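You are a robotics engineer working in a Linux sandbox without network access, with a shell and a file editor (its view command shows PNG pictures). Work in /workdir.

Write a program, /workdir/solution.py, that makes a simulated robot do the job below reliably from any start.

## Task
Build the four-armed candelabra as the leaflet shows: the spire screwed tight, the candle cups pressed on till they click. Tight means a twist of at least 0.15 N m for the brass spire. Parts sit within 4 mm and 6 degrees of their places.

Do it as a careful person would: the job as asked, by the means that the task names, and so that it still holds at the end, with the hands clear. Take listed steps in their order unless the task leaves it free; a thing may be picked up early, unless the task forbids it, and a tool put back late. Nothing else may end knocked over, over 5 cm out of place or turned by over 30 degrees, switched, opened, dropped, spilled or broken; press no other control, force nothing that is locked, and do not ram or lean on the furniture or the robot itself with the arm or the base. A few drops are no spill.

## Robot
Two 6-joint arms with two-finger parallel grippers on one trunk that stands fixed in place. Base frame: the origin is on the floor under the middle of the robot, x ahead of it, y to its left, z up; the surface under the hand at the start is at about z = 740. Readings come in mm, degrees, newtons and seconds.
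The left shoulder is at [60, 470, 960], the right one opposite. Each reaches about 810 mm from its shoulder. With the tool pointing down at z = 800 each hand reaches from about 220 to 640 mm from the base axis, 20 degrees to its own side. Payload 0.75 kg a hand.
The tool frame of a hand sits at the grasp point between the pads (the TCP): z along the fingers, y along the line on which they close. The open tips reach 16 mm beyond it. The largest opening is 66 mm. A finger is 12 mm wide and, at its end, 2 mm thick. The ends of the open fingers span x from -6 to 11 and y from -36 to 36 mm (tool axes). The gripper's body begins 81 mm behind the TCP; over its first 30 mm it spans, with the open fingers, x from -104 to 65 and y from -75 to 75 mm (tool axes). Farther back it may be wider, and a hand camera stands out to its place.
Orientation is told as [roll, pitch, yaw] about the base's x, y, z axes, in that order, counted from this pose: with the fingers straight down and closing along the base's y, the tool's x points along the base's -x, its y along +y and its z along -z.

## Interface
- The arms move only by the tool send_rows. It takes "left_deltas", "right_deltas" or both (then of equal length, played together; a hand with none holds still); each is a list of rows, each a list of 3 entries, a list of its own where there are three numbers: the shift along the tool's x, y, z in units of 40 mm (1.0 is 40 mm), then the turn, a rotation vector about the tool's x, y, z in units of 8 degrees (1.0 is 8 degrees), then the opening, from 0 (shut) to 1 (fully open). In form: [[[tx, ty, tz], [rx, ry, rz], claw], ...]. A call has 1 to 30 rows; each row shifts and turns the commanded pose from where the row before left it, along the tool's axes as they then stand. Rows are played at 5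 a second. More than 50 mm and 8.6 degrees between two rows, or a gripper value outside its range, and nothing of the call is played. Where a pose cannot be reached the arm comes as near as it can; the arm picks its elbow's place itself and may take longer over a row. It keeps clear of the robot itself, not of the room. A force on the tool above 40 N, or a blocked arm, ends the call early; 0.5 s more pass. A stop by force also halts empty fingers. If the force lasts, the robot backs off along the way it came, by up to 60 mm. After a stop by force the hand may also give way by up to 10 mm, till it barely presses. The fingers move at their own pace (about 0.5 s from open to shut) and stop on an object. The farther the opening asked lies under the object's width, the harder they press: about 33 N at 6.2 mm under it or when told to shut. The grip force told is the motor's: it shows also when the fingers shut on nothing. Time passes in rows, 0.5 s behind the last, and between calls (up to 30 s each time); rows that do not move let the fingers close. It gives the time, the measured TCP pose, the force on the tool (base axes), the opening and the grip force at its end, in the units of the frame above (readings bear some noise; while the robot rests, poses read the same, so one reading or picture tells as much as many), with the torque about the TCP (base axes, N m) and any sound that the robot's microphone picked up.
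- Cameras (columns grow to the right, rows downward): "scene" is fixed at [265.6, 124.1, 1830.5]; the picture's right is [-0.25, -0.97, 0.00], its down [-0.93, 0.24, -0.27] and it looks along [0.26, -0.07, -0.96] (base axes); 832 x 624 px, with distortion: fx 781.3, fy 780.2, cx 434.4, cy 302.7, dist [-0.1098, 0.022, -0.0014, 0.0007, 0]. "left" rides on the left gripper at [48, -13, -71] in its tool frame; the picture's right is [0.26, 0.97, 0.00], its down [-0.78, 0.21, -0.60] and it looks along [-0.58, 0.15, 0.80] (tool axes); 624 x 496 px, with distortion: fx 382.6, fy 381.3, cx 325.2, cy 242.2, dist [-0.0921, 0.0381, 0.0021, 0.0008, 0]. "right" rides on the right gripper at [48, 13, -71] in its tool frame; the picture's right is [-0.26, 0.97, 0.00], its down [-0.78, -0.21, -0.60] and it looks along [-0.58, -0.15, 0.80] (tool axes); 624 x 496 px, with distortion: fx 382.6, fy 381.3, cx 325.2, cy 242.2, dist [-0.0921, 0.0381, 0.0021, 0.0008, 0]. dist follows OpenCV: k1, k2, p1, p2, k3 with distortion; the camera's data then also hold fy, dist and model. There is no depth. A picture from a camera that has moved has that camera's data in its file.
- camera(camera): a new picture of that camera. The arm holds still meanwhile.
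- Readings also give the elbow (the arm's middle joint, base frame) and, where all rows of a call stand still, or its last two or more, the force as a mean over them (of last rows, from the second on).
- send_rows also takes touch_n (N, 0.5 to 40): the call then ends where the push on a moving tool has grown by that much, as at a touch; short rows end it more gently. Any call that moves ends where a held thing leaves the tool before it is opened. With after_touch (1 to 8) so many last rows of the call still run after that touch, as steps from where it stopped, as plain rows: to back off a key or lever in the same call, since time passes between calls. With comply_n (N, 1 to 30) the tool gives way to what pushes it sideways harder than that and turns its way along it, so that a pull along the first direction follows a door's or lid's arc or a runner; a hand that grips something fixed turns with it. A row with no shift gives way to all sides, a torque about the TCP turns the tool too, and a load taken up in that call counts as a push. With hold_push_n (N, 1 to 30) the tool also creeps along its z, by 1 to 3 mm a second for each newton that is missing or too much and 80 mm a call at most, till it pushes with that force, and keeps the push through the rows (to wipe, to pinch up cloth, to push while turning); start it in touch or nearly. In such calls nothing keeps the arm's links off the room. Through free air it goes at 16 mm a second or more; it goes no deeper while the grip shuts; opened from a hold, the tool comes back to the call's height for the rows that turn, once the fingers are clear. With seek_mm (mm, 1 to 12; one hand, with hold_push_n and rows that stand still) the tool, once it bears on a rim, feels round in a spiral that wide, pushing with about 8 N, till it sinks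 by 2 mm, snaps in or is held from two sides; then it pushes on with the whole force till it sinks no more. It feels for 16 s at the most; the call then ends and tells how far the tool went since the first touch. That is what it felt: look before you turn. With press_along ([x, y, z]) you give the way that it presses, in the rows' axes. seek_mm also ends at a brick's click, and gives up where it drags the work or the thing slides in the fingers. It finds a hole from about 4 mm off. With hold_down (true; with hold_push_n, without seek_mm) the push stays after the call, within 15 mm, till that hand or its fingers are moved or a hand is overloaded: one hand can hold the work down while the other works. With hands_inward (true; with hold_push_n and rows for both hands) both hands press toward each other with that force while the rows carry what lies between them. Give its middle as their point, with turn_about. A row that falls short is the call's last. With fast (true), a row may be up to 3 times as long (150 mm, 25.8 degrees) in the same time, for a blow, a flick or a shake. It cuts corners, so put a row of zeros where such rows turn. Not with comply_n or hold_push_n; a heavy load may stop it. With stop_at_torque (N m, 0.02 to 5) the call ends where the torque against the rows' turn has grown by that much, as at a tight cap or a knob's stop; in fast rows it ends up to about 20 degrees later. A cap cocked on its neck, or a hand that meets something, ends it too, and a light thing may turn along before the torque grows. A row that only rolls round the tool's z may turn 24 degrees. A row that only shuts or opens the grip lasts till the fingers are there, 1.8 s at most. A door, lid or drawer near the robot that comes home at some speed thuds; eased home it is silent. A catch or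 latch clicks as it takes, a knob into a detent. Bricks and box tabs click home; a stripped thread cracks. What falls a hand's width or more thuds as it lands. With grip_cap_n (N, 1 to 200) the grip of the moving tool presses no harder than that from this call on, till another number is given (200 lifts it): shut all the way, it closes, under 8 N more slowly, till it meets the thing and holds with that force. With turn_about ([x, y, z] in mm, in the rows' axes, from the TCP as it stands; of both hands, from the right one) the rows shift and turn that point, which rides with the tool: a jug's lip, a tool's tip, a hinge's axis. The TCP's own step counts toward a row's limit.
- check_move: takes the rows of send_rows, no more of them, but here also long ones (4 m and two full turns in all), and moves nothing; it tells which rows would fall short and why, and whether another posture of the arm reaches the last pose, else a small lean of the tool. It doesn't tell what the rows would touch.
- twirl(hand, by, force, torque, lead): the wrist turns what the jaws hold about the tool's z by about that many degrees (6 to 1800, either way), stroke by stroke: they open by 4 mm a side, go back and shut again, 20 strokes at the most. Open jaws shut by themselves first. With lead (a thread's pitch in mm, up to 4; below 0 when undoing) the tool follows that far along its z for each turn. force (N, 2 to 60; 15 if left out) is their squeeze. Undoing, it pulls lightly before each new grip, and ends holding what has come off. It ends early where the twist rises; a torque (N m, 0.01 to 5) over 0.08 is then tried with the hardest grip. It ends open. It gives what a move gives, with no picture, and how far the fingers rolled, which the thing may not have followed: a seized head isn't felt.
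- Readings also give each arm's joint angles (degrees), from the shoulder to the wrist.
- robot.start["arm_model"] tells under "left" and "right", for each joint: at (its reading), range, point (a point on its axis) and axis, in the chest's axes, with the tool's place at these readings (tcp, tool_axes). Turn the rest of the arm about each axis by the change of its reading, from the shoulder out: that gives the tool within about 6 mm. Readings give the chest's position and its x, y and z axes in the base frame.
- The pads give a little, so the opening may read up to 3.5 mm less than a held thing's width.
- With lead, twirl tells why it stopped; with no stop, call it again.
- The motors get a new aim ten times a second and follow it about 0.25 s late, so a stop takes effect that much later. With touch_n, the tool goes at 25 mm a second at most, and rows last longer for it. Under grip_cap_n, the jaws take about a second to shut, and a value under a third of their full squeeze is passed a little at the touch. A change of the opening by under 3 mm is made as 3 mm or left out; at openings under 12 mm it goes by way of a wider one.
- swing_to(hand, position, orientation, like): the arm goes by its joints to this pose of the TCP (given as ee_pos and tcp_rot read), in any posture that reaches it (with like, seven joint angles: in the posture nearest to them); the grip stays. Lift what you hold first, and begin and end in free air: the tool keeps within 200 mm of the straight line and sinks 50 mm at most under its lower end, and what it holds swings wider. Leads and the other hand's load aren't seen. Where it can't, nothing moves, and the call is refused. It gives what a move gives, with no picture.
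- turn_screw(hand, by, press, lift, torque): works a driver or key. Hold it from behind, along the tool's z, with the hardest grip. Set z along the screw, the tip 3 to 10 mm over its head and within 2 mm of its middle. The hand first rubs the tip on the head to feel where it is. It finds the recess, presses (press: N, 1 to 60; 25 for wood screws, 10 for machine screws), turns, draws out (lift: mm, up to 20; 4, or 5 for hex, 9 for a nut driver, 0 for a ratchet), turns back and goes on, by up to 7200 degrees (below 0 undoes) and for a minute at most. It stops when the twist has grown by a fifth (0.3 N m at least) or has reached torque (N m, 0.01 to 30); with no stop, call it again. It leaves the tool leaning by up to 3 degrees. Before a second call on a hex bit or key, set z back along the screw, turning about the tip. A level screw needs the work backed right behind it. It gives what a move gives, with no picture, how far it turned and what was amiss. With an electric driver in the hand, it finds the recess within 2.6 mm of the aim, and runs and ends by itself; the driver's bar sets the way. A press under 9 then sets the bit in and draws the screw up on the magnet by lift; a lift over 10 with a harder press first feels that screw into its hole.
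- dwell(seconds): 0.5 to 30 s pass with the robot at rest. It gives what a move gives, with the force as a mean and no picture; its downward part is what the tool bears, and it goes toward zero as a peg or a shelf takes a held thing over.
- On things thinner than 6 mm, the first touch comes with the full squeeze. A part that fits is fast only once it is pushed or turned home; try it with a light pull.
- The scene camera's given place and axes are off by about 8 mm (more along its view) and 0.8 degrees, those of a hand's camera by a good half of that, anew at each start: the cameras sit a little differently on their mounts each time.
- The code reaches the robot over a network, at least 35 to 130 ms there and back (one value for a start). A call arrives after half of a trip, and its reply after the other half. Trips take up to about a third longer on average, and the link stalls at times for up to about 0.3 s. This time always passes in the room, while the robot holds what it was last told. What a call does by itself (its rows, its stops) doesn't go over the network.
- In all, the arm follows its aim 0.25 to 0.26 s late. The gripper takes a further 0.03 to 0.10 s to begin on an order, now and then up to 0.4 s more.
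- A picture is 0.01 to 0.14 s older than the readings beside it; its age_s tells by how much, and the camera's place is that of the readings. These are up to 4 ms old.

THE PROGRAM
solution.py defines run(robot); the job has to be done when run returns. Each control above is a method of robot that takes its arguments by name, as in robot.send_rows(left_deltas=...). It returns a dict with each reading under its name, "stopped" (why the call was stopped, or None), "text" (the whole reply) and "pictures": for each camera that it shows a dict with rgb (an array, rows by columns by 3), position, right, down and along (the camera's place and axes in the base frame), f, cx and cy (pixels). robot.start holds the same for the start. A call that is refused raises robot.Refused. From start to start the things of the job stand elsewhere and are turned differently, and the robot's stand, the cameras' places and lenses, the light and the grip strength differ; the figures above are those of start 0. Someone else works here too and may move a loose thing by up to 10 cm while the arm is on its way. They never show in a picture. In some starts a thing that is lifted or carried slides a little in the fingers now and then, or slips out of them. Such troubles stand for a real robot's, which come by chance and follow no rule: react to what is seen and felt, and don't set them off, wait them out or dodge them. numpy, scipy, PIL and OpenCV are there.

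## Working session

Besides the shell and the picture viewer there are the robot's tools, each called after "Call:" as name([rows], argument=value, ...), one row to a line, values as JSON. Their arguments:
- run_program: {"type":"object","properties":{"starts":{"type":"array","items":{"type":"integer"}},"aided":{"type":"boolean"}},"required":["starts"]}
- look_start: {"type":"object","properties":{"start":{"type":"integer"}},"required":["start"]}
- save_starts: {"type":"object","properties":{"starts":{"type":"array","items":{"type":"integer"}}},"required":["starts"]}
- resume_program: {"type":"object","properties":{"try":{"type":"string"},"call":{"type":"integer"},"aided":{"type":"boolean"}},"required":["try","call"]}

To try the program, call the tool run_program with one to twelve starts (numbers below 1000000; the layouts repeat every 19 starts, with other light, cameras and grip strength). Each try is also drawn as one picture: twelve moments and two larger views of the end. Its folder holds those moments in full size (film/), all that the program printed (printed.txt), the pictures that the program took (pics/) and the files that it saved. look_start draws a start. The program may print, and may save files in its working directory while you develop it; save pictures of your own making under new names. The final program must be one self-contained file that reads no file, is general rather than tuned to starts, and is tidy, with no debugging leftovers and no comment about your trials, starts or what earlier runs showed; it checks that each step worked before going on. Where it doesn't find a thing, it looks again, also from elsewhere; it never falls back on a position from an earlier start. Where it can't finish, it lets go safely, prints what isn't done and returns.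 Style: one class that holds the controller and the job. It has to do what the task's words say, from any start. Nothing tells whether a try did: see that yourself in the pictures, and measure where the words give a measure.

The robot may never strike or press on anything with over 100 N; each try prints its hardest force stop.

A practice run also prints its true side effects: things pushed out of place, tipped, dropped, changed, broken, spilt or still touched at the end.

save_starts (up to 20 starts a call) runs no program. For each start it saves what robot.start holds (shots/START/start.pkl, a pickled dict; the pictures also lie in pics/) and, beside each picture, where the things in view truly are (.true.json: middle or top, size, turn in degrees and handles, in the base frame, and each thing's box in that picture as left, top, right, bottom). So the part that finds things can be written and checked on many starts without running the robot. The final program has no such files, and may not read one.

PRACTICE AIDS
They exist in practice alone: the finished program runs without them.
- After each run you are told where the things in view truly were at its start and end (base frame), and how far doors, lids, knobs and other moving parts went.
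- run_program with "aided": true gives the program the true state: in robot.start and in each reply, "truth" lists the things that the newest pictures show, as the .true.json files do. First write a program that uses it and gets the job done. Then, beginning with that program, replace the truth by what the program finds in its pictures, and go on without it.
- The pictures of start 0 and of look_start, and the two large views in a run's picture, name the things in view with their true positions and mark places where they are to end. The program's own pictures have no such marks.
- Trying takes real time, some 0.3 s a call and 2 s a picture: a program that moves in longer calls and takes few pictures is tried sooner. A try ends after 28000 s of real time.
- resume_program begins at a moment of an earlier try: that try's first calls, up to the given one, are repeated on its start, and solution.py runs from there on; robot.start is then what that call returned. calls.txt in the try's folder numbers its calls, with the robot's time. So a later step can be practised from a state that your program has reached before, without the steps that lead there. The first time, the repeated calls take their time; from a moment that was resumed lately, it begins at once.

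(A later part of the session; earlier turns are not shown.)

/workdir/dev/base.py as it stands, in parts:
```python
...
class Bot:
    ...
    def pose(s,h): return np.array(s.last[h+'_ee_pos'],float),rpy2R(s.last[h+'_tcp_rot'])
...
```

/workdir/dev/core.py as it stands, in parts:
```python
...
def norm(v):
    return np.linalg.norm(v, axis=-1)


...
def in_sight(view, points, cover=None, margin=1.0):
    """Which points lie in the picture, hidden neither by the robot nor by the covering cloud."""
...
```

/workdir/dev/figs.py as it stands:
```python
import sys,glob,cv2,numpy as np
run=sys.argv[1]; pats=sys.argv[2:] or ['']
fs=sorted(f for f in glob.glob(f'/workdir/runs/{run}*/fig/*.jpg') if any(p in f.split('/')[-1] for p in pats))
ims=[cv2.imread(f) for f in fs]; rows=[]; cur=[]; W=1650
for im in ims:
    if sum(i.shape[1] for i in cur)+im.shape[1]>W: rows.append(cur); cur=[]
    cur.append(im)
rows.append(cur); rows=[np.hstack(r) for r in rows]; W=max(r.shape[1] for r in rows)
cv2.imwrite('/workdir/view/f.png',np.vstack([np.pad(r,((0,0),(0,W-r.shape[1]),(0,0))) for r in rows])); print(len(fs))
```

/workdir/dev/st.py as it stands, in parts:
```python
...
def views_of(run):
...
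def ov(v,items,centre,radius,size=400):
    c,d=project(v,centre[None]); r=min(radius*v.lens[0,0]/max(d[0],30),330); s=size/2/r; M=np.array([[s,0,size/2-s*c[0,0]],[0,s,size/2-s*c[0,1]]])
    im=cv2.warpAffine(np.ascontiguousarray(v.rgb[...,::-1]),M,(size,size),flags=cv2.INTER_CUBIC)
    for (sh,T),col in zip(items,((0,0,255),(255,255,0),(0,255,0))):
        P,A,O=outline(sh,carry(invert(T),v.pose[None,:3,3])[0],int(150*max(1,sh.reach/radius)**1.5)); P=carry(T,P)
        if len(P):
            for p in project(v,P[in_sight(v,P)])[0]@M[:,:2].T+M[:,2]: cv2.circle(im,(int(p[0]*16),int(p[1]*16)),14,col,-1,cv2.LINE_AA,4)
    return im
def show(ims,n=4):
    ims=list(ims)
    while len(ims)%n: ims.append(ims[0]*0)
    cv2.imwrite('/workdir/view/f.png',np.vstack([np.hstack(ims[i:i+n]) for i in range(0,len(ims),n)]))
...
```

View /workdir/view/f.png

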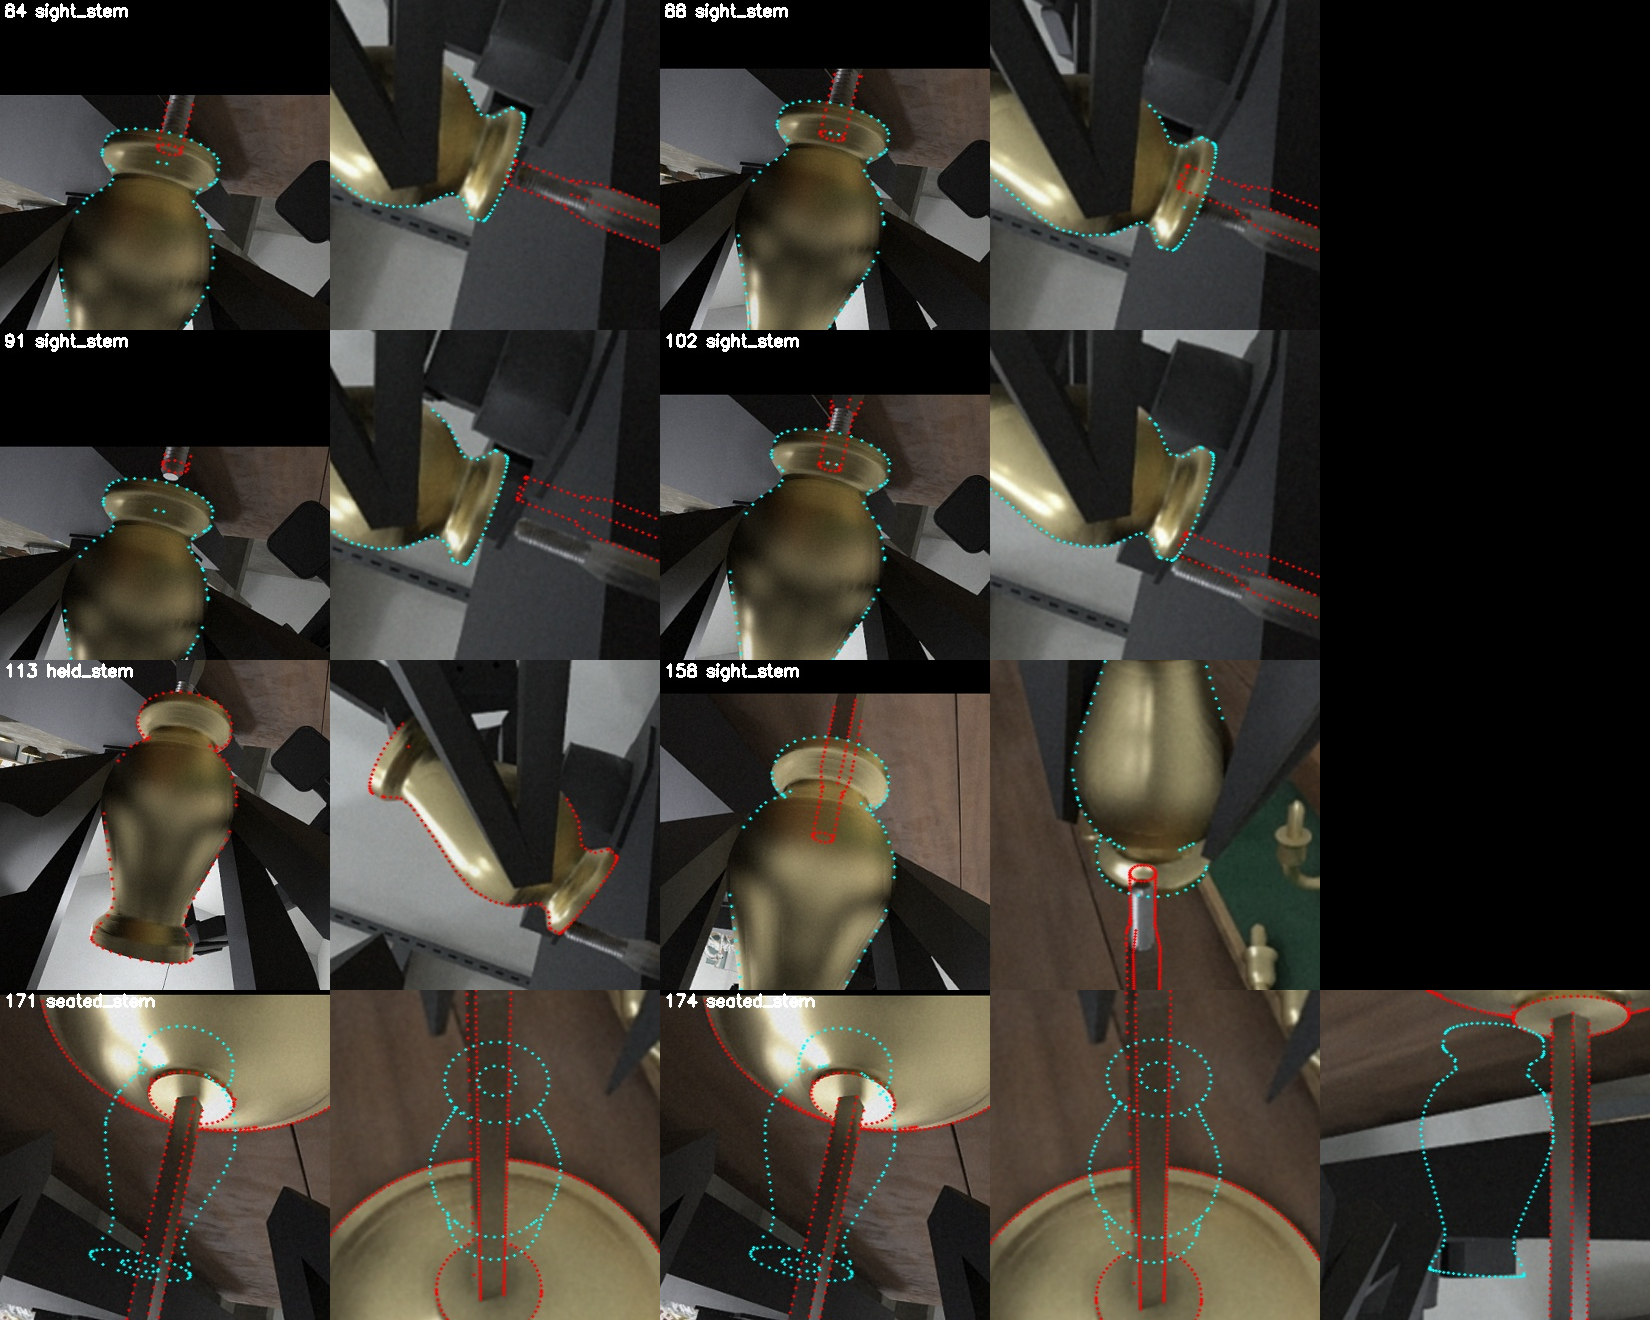

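```bash
cd /workdir && ls runs/032_start28/pics | sed -n 1,5p; ls runs/032_start28/pics | grep -E "^0*(15[3-9]|16[0-9])_" ; cat dev/st.py
```

```text
000_left.json
000_left.png
000_right.json
000_right.png
000_scene.json
156_left.json
156_left.png
157_right.json
157_right.png
159_left.json
159_left.png
160_right.json
160_right.png
163_left.json
163_left.png
164_right.json
164_right.png
169_left.json
169_left.png
from u import *
def state(run,call):
    b=CandelabraBuilder.__new__(CandelabraBuilder); b.__dict__.update(pickle.load(open(glob.glob(f'/workdir/runs/{run}*/state_{call}.pkl')[0],'rb')))
    b.furniture=furniture(b.tray,b.leaflet); b.chance=np.random.default_rng(0); b.reply={h+'_finger_gap':(a.width if a.held else a.opening) for h,a in b.arms.items()}
    return b
def tilt(T): return round(float(np.degrees(np.arccos(-T[2,2]))))
def views_of(run):
    L=load(run); d=glob.glob(f'/workdir/runs/{run}*')[0]
    fs=sorted(glob.glob(d+'/pics/*.png'),key=lambda f:int(f.split('/')[-1].split('_')[0])); fs=[f for f in fs if not f.split('/')[-1].startswith('000_')]
    js={}
    for f in fs: js.setdefault(f.split('_')[-1][:-4],[]).append((f,np.array(json.load(open(f[:-4]+'.json'))['position'])))
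    b=CandelabraBuilder.__new__(CandelabraBuilder); b.arms=L['arms']; b.scene_errors=L['scene']; b.casts=L['casts']
    V={v.ncall:v for v in L['views']}; cur={c:0 for c in js}
    for v in L['views']:
        c=v.camera
        while norm(js[c][cur[c]][1]-v.told[:3,3])>0.05: cur[c]+=1
        v.file=js[c][cur[c]][0]; cur[c]+=1
    def get(n):
        v=copy(V[n]); v.rgb=cv2.imread(v.file)[...,::-1].copy(); v.maps=[]; return b.locate(v)
    return get,list(V)
def ov(v,items,centre,radius,size=400):
    c,d=project(v,centre[None]); r=min(radius*v.lens[0,0]/max(d[0],30),330); s=size/2/r; M=np.array([[s,0,size/2-s*c[0,0]],[0,s,size/2-s*c[0,1]]])
    im=cv2.warpAffine(np.ascontiguousarray(v.rgb[...,::-1]),M,(size,size),flags=cv2.INTER_CUBIC)
    for (sh,T),col in zip(items,((0,0,255),(255,255,0),(0,255,0))):
        P,A,O=outline(sh,carry(invert(T),v.pose[None,:3,3])[0],int(150*max(1,sh.reach/radius)**1.5)); P=carry(T,P)
        if len(P):
            for p in project(v,P[in_sight(v,P)])[0]@M[:,:2].T+M[:,2]: cv2.circle(im,(int(p[0]*16),int(p[1]*16)),14,col,-1,cv2.LINE_AA,4)
    return im
def show(ims,n=4):
    ims=list(ims)
    while len(ims)%n: ims.append(ims[0]*0)
    cv2.imwrite('/workdir/view/f.png',np.vstack([np.hstack(ims[i:i+n]) for i in range(0,len(ims),n)]))
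def sd(a,b): d=step_between(a,b); return f'{d[:3]}{np.degrees(d[3:])}'
```

```bash
cd /workdir/dev && cat > t33.py <<'EOF'
from st import *
get,ns=views_of('032_start28')
for n in (83,84,157,158): print(n,get(n).camera,get(n).pose[:3,3],get(n).pose[:3,2]*10)
show([get(n).rgb[...,::-1] for n in (83,84,157,158)],2)
EOF
python3 t33.py
```

```text
83 left [356.5  85.  954.5] [-5.  -8.6  1. ]
84 right [ 435.1 -109.2  949.1] [-7.9  5.8 -1.9]
157 left [360.2  97.6 966.3] [-4.7 -8.6 -2.1]
158 right [ 286.8 -110.4 1028.2] [ 1.8  7.  -6.9]
```

View /workdir/view/f.png

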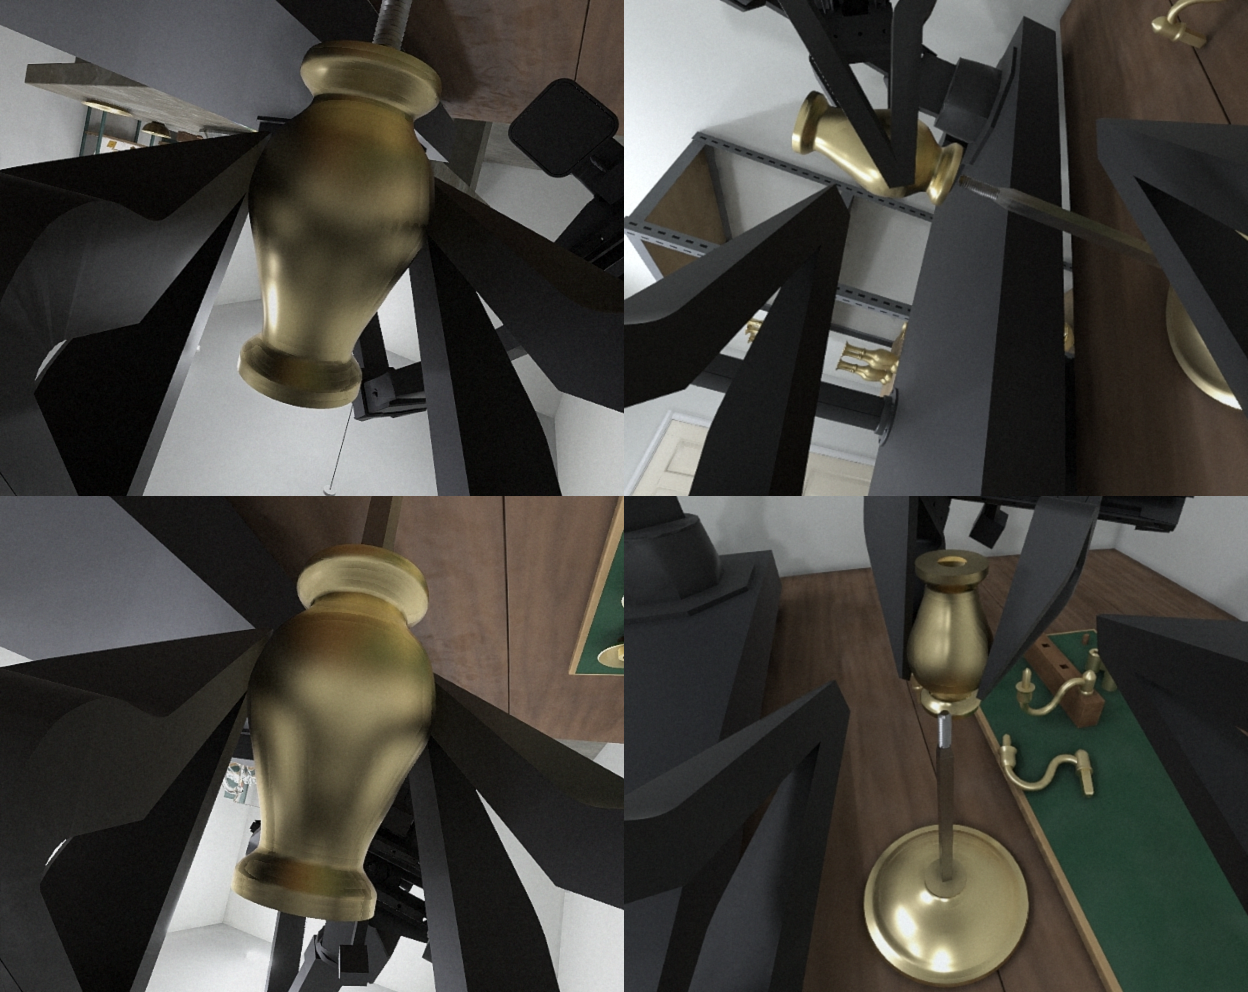

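```bash
cd /workdir && awk -F'[][]' '$2>=45 && $2<=206' runs/032_start21/log.txt | grep -v "held .* gap" | cut -c1-200
```

```text
[45] calib [407 103 164 118 102 362 238 140 231 198  99 312 277 227 520 479 334 399 388] jitter 0.14
[45] search 19 (0.7,) 27s knop[548 152 750] foot[516 -40 748] arm[509  55 757] arm[651 194 752] pan[ 538 -282  756] stem[628 356 750] pan[ 536 -192  757] pan[ 451 -193  756] spire[544  79 762] cup[640
[45] take foot [516. -40. 748.] right tilt 60 60 w 6.1 score 0.9 seat t=241
[50]   refit foot [1.02, 1.05, 1.02, 0.83, 1.02, 0.86] [-0.5 -0.4  0.1][0.  0.1 1. ] low 0.7
[53]   gripped 6.7
[56]   let go gap 6.7
[62] foot [ 9.1 -2.4  2.3][ 0.  0. -2.] 1 sup 0.36 [ 0.5  0.3 -1.1][0.6 1.  0.3]
[62] take stem [628. 356. 750.] left tilt 60 60 w 35.4 score 0.9 seat t=330
[69]   refit stem [0.89, 0.89, 0.16, 0.98] [-0.6  0.7 -0.2][-0.2  0.2  0. ] low 1.0
[73]   gripped 35.3
[79]   work sup 0.27 n 89 [ 0.1 -0.6 -0.7][0. 0. 0.] slack [-0.2  1.   0. ]
[79]   sight seat 0.29/226 [ 0.  -0.  -0.6][-0.1 -0.   0. ] held 0.47/391 [-0.  0.  0.][ 0.  -0.   0.1] at [-2.7 -3.  10.6]
[84]   work sup 0.29 n 90 [-0.1  0.1 -0. ][0. 0. 0.] slack [-0.5  1.  -0.3]
[84]   sight seat 0.30/222 [0. 0. 0.][-0.  0. -0.] held 0.46/389 [-0.  0. -0.][-0.  -0.1  0.1] at [-0.3  0.   5.2]
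[87]   work sup 0.24 n 76 [ 0.1  0.  -0.2][0. 0. 0.] slack [-0.4  1.1 -0.2]
[87]   sight seat 0.28/183 [-0.1  0.1 -1.2][-0.1 -0.   0. ] held 0.44/411 [-0. -0. -0.][-0.  0.  0.] at [-0.2  0.1 -4.1]
[87]   ENTERED
[94]   slide 152 [ -0.2   0.1 147.9] [  0.5   0.  140.3] [  0.    0.2 132.1] [ -0.1  -0.  124.5] [-0.  -0.1 89.1] [-0.1 -0.3 54.1] [-0.2 -0.4 20.3] [ 1.5 -1.   2.3]
[96]   HOME [ 0.9 -0.5  2.2]
[96]   let go gap 35.0
[101]   work sup 0.28 n 260 [-1.   1.  -0.2][ 0.1 -0.   0.1] slack [-0.7 -0.4  0.5]
[101]   SEATED stem 2.7 sup 0.41/303 fill 0.99 [1.1 0.2 2.7][-1.8  0.6  0. ]
[103]   work sup 0.27 n 401 [ 1.2 -0.2  0.5][ 0.1 -0.   0.1] slack [-0.   0.4  0.7] [ 0.7  1.1 -0.5]
[103]   SEATED stem 2.1 sup 0.40/297 fill 0.99 [ 1.2 -0.4  2.1][ 0.6 -0.8 -0. ]
[103] take hub [460. 358. 750.] left tilt 65 50 w 24.2 score 0.5 seat t=452
[109]   refit hub [0.73, 0.74, 0.25, 0.79] [ 0.2  0.2 -0.1][-0.   0.5 -0.4] low 1.0
[112]   gripped 24.6
[119]   work sup 0.28 n 71 [-0.4 -0.1 -0.9][0. 0. 0.] slack [-0.3  0.1 -0.5]
[119]   sight seat 0.31/228 [ 0.1 -0.1 -0.8][0.1 0.1 0. ] held 0.27/407 [-0.2  0.1 -0.1][-0.3 -0.   0.1] at [ 0.4  1.2 10.2]
[124]   work sup 0.29 n 64 [-0.1  0.1 -0.5][0. 0. 0.] slack [-0.2 -0.2 -0.7]
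[124]   sight seat 0.29/203 [ 0.1 -0.1 -0.5][0.2 0.1 0. ] held 0.26/468 [ 0.1  0.  -0.1][ 0.  -0.1 -0.1] at [ 1.  -1.3  4.7]
[129]   work sup 0.25 n 56 [-0.   0.3 -0.2][-0.  0.  0.] slack [-0.1 -0.8 -0.1]
[129]   sight seat 0.26/175 [ 0.  -0.  -0.7][-0.1  0.   0.1] held 0.24/407 [-0.1  0.   0. ][0.  0.1 0. ] at [ 0.6 -0.5 -5.9]
[129]   ENTERED
[141]   slide 86 [ 0.6 -0.5 80.1] [-0.2  0.9 70.1] [-0.8  0.4 62.5] [-1.   0.3 28.2] [-1.6  0.4  4.4] [-1.2  0.3  4.4] [-1.3  0.1  4.5] [-0.8  0.1  4.3] [-1.7  0.2  4.4] [-1.9  1.6  4.1] [-0.   1.1  4
[143]   NOT HOME [ 5.5 -3.4  3.8]
[143]   WITHDRAW 98
[147]   work sup 0.37 n 220 [ 5.8 -3.2  0.6][ 0.  -0.   0.1] slack [-0.8 -0.3 -0.4]
[147]   sight seat 0.29/220 [ 0.6 -0.2 -0.6][-0.1  0.1  0.1] held 0.23/394 [-0.  -0.  -0.1][-0.  -0.   0.1] at [ 0.5 -0.9 11.6]
[152]   work sup 0.36 n 220 [ 0.5  0.2 -0.1][0.  0.  0.1] slack [-1.  -0.1 -0.5]
[152]   sight seat 0.26/169 [ 0.2  0.1 -0.9][-0.2  0.1  0.1] held 0.25/403 [ 0.  0. -0.][ 0.1 -0.1 -0. ] at [1. 0. 4.]
[155]   work sup 0.38 n 216 [ 0.1 -0.1  0.1][ 0.1 -0.   0.1] slack [-0.9  0.1 -0.5]
[155]   sight seat 0.18/148 [ 0.3  0.  -0.2][-0.  -0.   0.1] held 0.24/414 [-0. -0. -0.][-0. -0.  0.] at [-0.4 -0.1 -8.8]
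[155]   ENTERED
[173]   slide 86 [-0.4 -0.1 77.2] [-1.7  1.  68.5] [-2.2  0.9 66.3] [-2.2  1.  66.4] [-1.9  0.7 65.7] [-1.7  0.9 66.2] [-1.7  0.7 59.6] [-2.7  0.9 35.5] [-2.7  1.  35.5] [-2.5  1.1 31.1] [-2.7  0.7  5
[175]   HOME [ 4.8 -2.9  5.1]
[175]   let go gap 23.8
[180]   work sup 0.29 n 182 [ 4.6 -3.6  1. ][-0.1 -0.   0. ] slack [-0.4  0.2  0.3]
[180]   SEATED hub 3.7 sup 0.28/643 fill 0.97 [-0.4 -0.7  3.7][ 0.5 -0.3 17.5]
[182]   work sup 0.29 n 354 [ 0.1 -0.1 -0.1][-0.  -0.   0.1] slack [-0.3  0.3  0.4] [-0.1  0.8 -0.1]
[182]   SEATED hub 3.9 sup 0.29/961 fill 0.98 [-0.5 -0.6  3.9][ 0.5  0.1 17.4]
[182] RETAKE hub
[195]   slide 86 [-0.1  0.   4.5] [-1.1 -0.1  4.4] [-0.9 -0.4  4.5] [-0.8 -0.5  4.6] [-1.4  0.2  5. ] [-1.3 -0.1  4.4] [-2.1  1.6  4.4] [-2.5  2.3  4.7] [-3.   4.6  4.2] [ 2.4 -0.   4.7]
[197]   NOT HOME [6.2 0.9 3.8]
[197]   let go gap 21.6
[202]   work sup 0.27 n 235 [ 4.  -6.  -0.4][ 0. -0. -0.] slack [-0.9 -0.8 -0. ]
[202]   SEATED hub inf sup 0.09/603 fill 0.88 [-5.   1.4  5.6][ 2.   0.7 17.2]
[204]   work sup 0.29 n 435 [ 0.2 -1.   1. ][-0.   0.  -0.1] slack [-0.2 -0.5  0.7] [-0.8 -0.7  0.8]
[204]   SEATED hub inf sup 0.09/918 fill 0.87 [-5.6  0.8  4.6][ 1.2  0.1 18.5]
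[204] TROUBLE the hub has not stayed on its seat | advance secure lose
[204] STOCK 1
```

```bash
cd /workdir && awk -F'[][]' '$2>=1125' runs/032_start31/log.txt | cut -c1-200; echo;  awk -F'[][]' '$2>=505 && $2<=530 || $2>=650 && $2<=710' runs/032_start31/log.txt | grep -v " work sup" | cut -c1-200; python3 dev/figs.py 032_start31 refit_cup 0525_ 0665_ 0682_
```

```text
[1127]   work sup 0.23 n 127 [ 0.8 -0.4 -0.2][-0.   0.   0.2] slack [ 0.3  1.7 -0.8]
[1127]   SEATED pan 1.6 sup 0.49/321 fill 0.94 [-0.6 -2.6 -1.6][-0.4  0.3  0. ]
[1127] take cup [572.  21. 759.] left tilt 29 51 w 29.6 score 0.5 seat t=2877
[1136]   refit cup [1.08, 1.08, 0.28, 1.22] [ 0.8 -0.9 -0.6][-0.3 -0.4  0.1] low 1.9
[1142] TROUBLE the cup was missed by the fingers | advance fetch take take close_on close_on lose
[1142] END built 13 faults [] t=2899 cpu=235

[510]   held arm gap 15.1 moved 3.6 sup 0.31/213 max 0.31  [ 0.5  0.2 -0.1][-0.5  2.4  0.3]
[510]   sight seat 0.25/153 [ 0.4  0.4 -0.4][ 0.1 -0.  -0.1] held 0.31/321 [-0.1  0.   0.1][-0. -0. -0.] at [-0.7 -0.5  3.1]
[510]   WITHDRAW 27.0
[513]   held arm gap 15.1 moved 1.6 sup 0.26/218 max 0.29  [ 0.  -0.1 -0.3][-0.3 -1.4 -0.4]
[513]   sight seat 0.28/166 [0.2 0.  0.1][-0.   0.2 -0.1] held 0.27/325 [ 0.2 -0.  -0.1][-0.  -0.   0.1] at [-1.8 -1.4  7.4]
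[518]   held arm gap 15.1 moved 1.5 sup 0.32/220 max 0.32  [-0.4  0.   0.3][0.3 1.2 0.3]
[518]   sight seat 0.26/164 [ 0.4  0.4 -0.1][ 0.1 -0.  -0.1] held 0.31/330 [-0.   0.1  0. ][-0. -0. -0.] at [-1.9 -0.6  5.7]
[524]   held arm gap 15.1 moved 8.8 sup 0.29/206 max 0.30  [ 1.5  0.1 -1.1][-1.3  5.2  0.5]
[524]   WITHDRAW 38.0
[525] TROUBLE the arm has shifted in the fingers | advance deliver install put_on enter enter sight sight check_slip
[529]   held arm gap 15.1 moved 1.5 sup 0.26/214 max 0.30  [-0.6  0.   0.3][-0.2  0.7  0.4]
[529]   sight seat 0.26/179 [ 0.1  0.5 -0.1][-0.1  0.2  0. ] held 0.28/321 [-0.1  0.1  0.1][ 0.2 -0.1 -0.1] at [-0.8  0.7 11.9]
[654]   held arm gap 14.3 moved 2.1 sup 0.45/174 max 0.45  [ 0.1  0.1 -0.6][ 0.3 -1.1  0.4]
[654]   sight seat 0.25/249 [ 0. -0. -0.][ 0.2  0.3 -0.1] held 0.46/261 [ 0.1  0.  -0.1][ 0.   0.1 -0. ] at [-1.7 -0.3 13.8]
[658]   held arm gap 14.3 moved 2.3 sup 0.41/174 max 0.41  [-0.3 -0.  -0.3][ 0.2 -1.5  0.1]
[658]   sight seat 0.25/246 [0.  0.  0.1][ 0.   0.2 -0.1] held 0.41/262 [-0.  -0.   0.1][-0.   0.1  0.2] at [-1.8 -0.3  6.8]
[664]   held arm gap 14.3 moved 8.2 sup 0.40/168 max 0.41  [-1.3  0.1 -0.6][-0.  -5.8  0.1]
[664]   WITHDRAW 38.0
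[665] TROUBLE the arm has shifted in the fingers | advance deliver install put_on enter enter sight sight check_slip
[670]   held arm gap 14.3 moved 0.5 sup 0.41/166 max 0.44  [ 0.   0.1 -0.2][-0.4 -0.   0.2]
[670]   sight seat 0.26/248 [-0.1  0.1  0.3][-0.  -0.  -0.1] held 0.42/251 [-0.  -0.   0.3][0.3 0.  0.1] at [-1.2  0.7 11.4]
[675]   held arm gap 14.3 moved 0.4 sup 0.42/166 max 0.42  [ 0.1  0.  -0.2][-0.2 -0.1 -0.2]
[675]   sight seat 0.22/238 [ 0.1 -0.1  0.2][ 0.2  0.3 -0.1] held 0.42/249 [ 0.  -0.1  0.1][0.2 0.2 0.1] at [0.6 0.2 3.4]
[681]   held arm gap 14.3 moved 7.7 sup 0.42/168 max 0.42  [-1.   0.  -0.6][ 0.1 -5.5  0.2]
[681]   WITHDRAW 38.0
[682] TROUBLE the arm has shifted in the fingers | advance deliver install put_on enter enter sight sight check_slip
[686]   held arm gap 14.3 moved 0.7 sup 0.42/170 max 0.42  [-0.1 -0.1 -0. ][-0.4 -0.2  0.3]
[686]   sight seat 0.24/248 [0.1 0.1 0.3][ 0.1 -0.  -0.2] held 0.44/255 [ 0.  -0.1  0. ][0.2 0.2 0.1] at [ 0.8 -0.1 11.2]
[689]   held arm gap 14.3 moved 0.5 sup 0.42/168 max 0.44  [-0.   0.  -0.2][-0.  -0.3  0. ]
[689]   sight seat 0.21/235 [ 0.1 -0.2  0.5][ 0.2  0.3 -0. ] held 0.43/252 [-0.1  0.   0.2][0.1 0.1 0.1] at [-0.3  0.9  4.1]
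[692]   held arm gap 14.3 moved 2.5 sup 0.38/168 max 0.38  [-0.3  0.  -0.2][-0.4 -1.6  1.1]
[692]   sight seat 0.21/240 [ 0.3 -0.6  0.6][ 0.2  0.2 -0.1] held 0.39/251 [-0.2 -0.1  0.3][ 0.2 -0.1  0.6] at [-2.4  3.2 -2.5]
[692]   WITHDRAW 27.0
[695]   held arm gap 14.3 moved 0.9 sup 0.42/168 max 0.42  [ 0.4 -0.  -0.4][-0.1  0.9  0.1]
[695]   sight seat 0.22/231 [ 0.1 -0.4  0.5][ 0.3  0.2 -0.1] held 0.44/250 [ 0.  -0.1  0.1][0.2 0.2 0.1] at [-2.3  4.4  4.5]
[700]   held arm gap 14.3 moved 0.4 sup 0.42/170 max 0.43  [ 0.1 -0.  -0.4][-0.2 -0.1  0.1]
[700]   sight seat 0.24/231 [ 0.1 -0.3  0.3][ 0.3  0.3 -0. ] held 0.45/249 [ 0. -0.  0.][-0.1  0.2 -0. ] at [-0.3  0.9  3.4]
[704]   held arm gap 14.3 moved 6.2 sup 0.44/163 max 0.44  [-1.   0.  -0.4][ 0.2 -4.5 -0.2]
[704]   WITHDRAW 38.0
[705] TROUBLE the arm has shifted in the fingers | advance deliver install put_on enter enter sight sight check_slip
[705]   set down [518. 270. 785.] 27
[709]   held arm gap 14.3 moved 2.9 sup 0.35/172 max 0.35  [-0.6  0.1  0.9][-0.  -0.5 -1.7]
[709]   sight seat 0.31/209 [0.9 0.2 0.5][ 0.3 -0.3  0.1] held 0.34/253 [-0.2  0.1  0.3][-0.2 -0.1 -0.1] at [ 1.3 -4.8  6. ]
1
```

View /workdir/view/f.png

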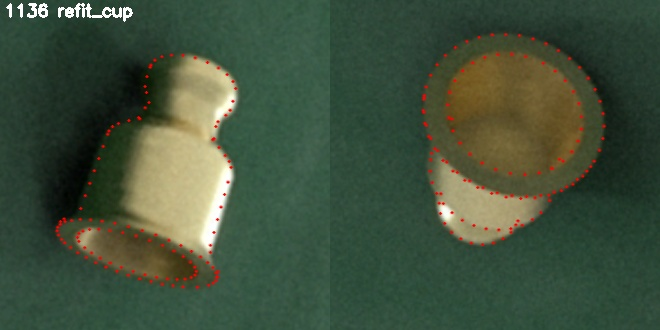

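```bash
cd /workdir && awk -F'[][]' '$2>=160 && $2<=275' runs/032_start24/log.txt | grep -v -E " work sup|sight|held" | cut -c1-200; awk -F'[][]' '$2>=160' runs/032_start30/log.txt | grep -v -E " work sup|sight|held" | cut -c1-200; cd dev; cat > t34.py <<'EOF'
from st import *
get,ns=views_of('032_start24'); a=[n for n in ns if 255<n<290]; print(a)
ims=[ov(get(n),[],np.array([665,80,752.]),90,400) for n in [m for m in ns if 255<m<272][-4:]+[m for m in ns if 272<m<290][:4]]
get,ns=views_of('032_start30'); P=np.array([667,-56,752.])
for lo,hi in ((0,45),(301,336)):
    vs=[get(n) for n in ns if lo<n<=hi]; vs=[v for v in vs if in_sight(v,P[None])[0]]; vs.sort(key=lambda v:norm(v.pose[:3,3]-P)); ims+=[ov(v,[],P,90,400) for v in vs[:4]]
show(ims)
EOF
python3 t34.py
```

```text
[161]   SEATED stem 2.9 sup 0.35/852 fill 0.98 [ 0.6 -0.7  2.9][ 0.2 -0.5 -0. ]
[161] take hub [618. 220. 750.] left tilt 50 50 w 24.2 score 0.5 seat t=500
[168]   refit hub [0.89, 0.87, 0.32, 0.65] [-1.9  0.3  2.5][1.  0.9 0.1] low 0.5
[170]   refit hub [0.83, 0.82, 0.29, 0.77] [-0.1  0.1 -0.4][-0.5  0.1 -0. ] low 0.3
[173]   gripped 24.6
[188]   ENTERED
[201]   slide 86 [ 0.2  0.2 81. ] [-0.3 -0.2 72.8] [-0.4 -0.6 65.2] [-0.7 -0.2 57.9] [-1.3  0.1 23.7] [-1.5 -0.1  4.3] [-1.3 -0.1  4.3] [-1.6  0.3  3.8] [-1.  -0.2  4.1] [-1.4  0.4  4.1] [-1.2  0.4  4
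[203]   HOME [ 2.1 -0.4  3.5]
[203]   let go gap 24.4
[208]   SEATED hub 2.7 sup 0.30/565 fill 0.98 [-0.7 -0.3  2.7][0.3 0.4 5.8]
[210]   SEATED hub 2.7 sup 0.29/527 fill 0.99 [-0.5 -0.2  2.7][-0.   0.2  5.4]
[210] RETAKE hub
[219]   slide 86 [-0.8 -0.4  2.9] [-1.4 -0.2  2.8] [-1.3 -0.2  2.8] [-1.2 -0.9  2.8] [-1.  -0.6  2.8] [-1.3 -0.2  2.5]
[221]   HOME [-0.9  0.3  2.9]
[221]   let go gap 24.6
[226]   SEATED hub 2.4 sup 0.27/665 fill 0.99 [-0.4  0.1  2.4][-0.3 -0.   6.2]
[226] take knop [559. 114. 753.] left tilt 21 20 w 27.0 score 0.6 seat t=637
[232]   refit knop [0.8, 0.81, 0.8, 0.99] [-0.3 -0.6 -1.2][-1.1 -0.9 -0. ] low 0.6
[236]   gripped 27.7
[248]   ENTERED
[251]   slide 46 [ 0.8  0.5 39.6] [ 0.4  0.7 30.9] [ 0.1  0.3 21.8] [0.1 0.8 1.4]
[253]   HOME [0.1 0.9 1.3]
[253]   let go gap 27.7
[258]   SEATED knop 1.5 sup 0.45/579 fill 0.96 [ 0.4 -0.6  1.5][ 0.6 -0.7 -0. ]
[258] take spire [696.  93. 752.] left tilt 49 49 w 58.2 score -3.2 seat t=711
[265]   refit spire [0.59, 0.6, 0.93] [-1.6 -1.7 -0.6][-0.2  0.2  0.2] low 0.8
[267]   refit spire [0.59, 0.59, 0.9] [ 0.2  0.2 -0.6][ 0.4 -0.4  0.6] low 0.5
[272] TROUBLE the spire was missed by the fingers | advance fetch free_up take take close_on close_on lose
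[272] STOCK 1
[179]   WITHDRAW 91
[188]   WITHDRAW 91
[198]   WITHDRAW 91
[199]   NOT ENTERED
[199]   WITHDRAW 98
[210]   ENTERED
[219]   slide 86 [ 1.8  0.8 77.4] [ 2.6  0.1 64.6] [ 2.7  0.7 53.2] [ 3.  -0.1 18. ] [ 2.6 -0.7  2.6] [ 2.7 -0.6  2.7] [ 2.7 -0.5  2.6] [ 2.5 -0.3  2.5] [0.9 0.1 2.6] [0.5 0.9 2.4]
[221]   HOME [ 1.1 -0.6  2. ]
[221]   let go gap 24.3
[226]   SEATED hub 1.3 sup 0.27/496 fill 0.99 [0.8 2.4 1.3][ 0.4 -0.9 -1.2]
[226] take knop [ 567. -106.  755.] right tilt 50 50 w 27.1 score 0.4 seat t=711
[232]   refit knop [0.82, 0.82, 0.81, 0.71] [0.8 0.7 0.8][-0.4  0.6 -0. ] low 2.3
[236]   gripped 27.4
[253]   ENTERED
[256]   slide 46 [-1.8  1.2 36.6] [ 0.2  0.7 25.2] [ 0.7 -0.5 14.6] [ 1.1 -1.   1.4]
[258]   HOME [ 0.2 -0.7  1.2]
[258]   let go gap 27.4
[263]   SEATED knop 1.0 sup 0.40/552 fill 0.84 [0.1 0.3 1. ][0.2 0.  0. ]
[263] take cup [656. -57. 764.] right tilt 40 40 w 29.4 score 0.1 seat t=791
[270]   refit cup [1.17, 1.17, 0.3, 1.16] [-0.2 -0.9  1.4][-1.3  0.9 -0.4] low 2.6
[273]   gripped 28.5
[275]   set down [ 340. -318.  748.] 38
[280]   let go gap 28.5
[283] take cup [673. -96. 752.] right tilt 43 43 w 17.0 score -3.4 seat t=839
[288]   refit cup [1.08, 1.08, 0.27, 1.05] [ 0.2 -0.1  1. ][-0.2 -0.3  1. ] low 2.2
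[292]   gripped 17.5
[294]   set down [ 505. -118.  761.] 43
[298]   let go gap 17.5
[301] TROUBLE no spire can be taken | advance fetch free_up
[301] STOCK 2
[336] search 15 (0.7,) 7s cup[ 508 -117  763] missing {}
[336] TROUBLE no spire can be taken | advance fetch free_up
[336] STOCK 2
[370] search 15 (0.7,) 6s missing {}
[370] TROUBLE no spire can be taken | advance fetch free_up
[370] END built 4 faults ['1 x spire not built in', '4 x arm not built in', '4 x pan not built in', '4 x cup not built in'] t=1052 cpu=129
[257, 258, 263, 265, 267, 274, 277, 279, 282, 284, 286, 288]
```

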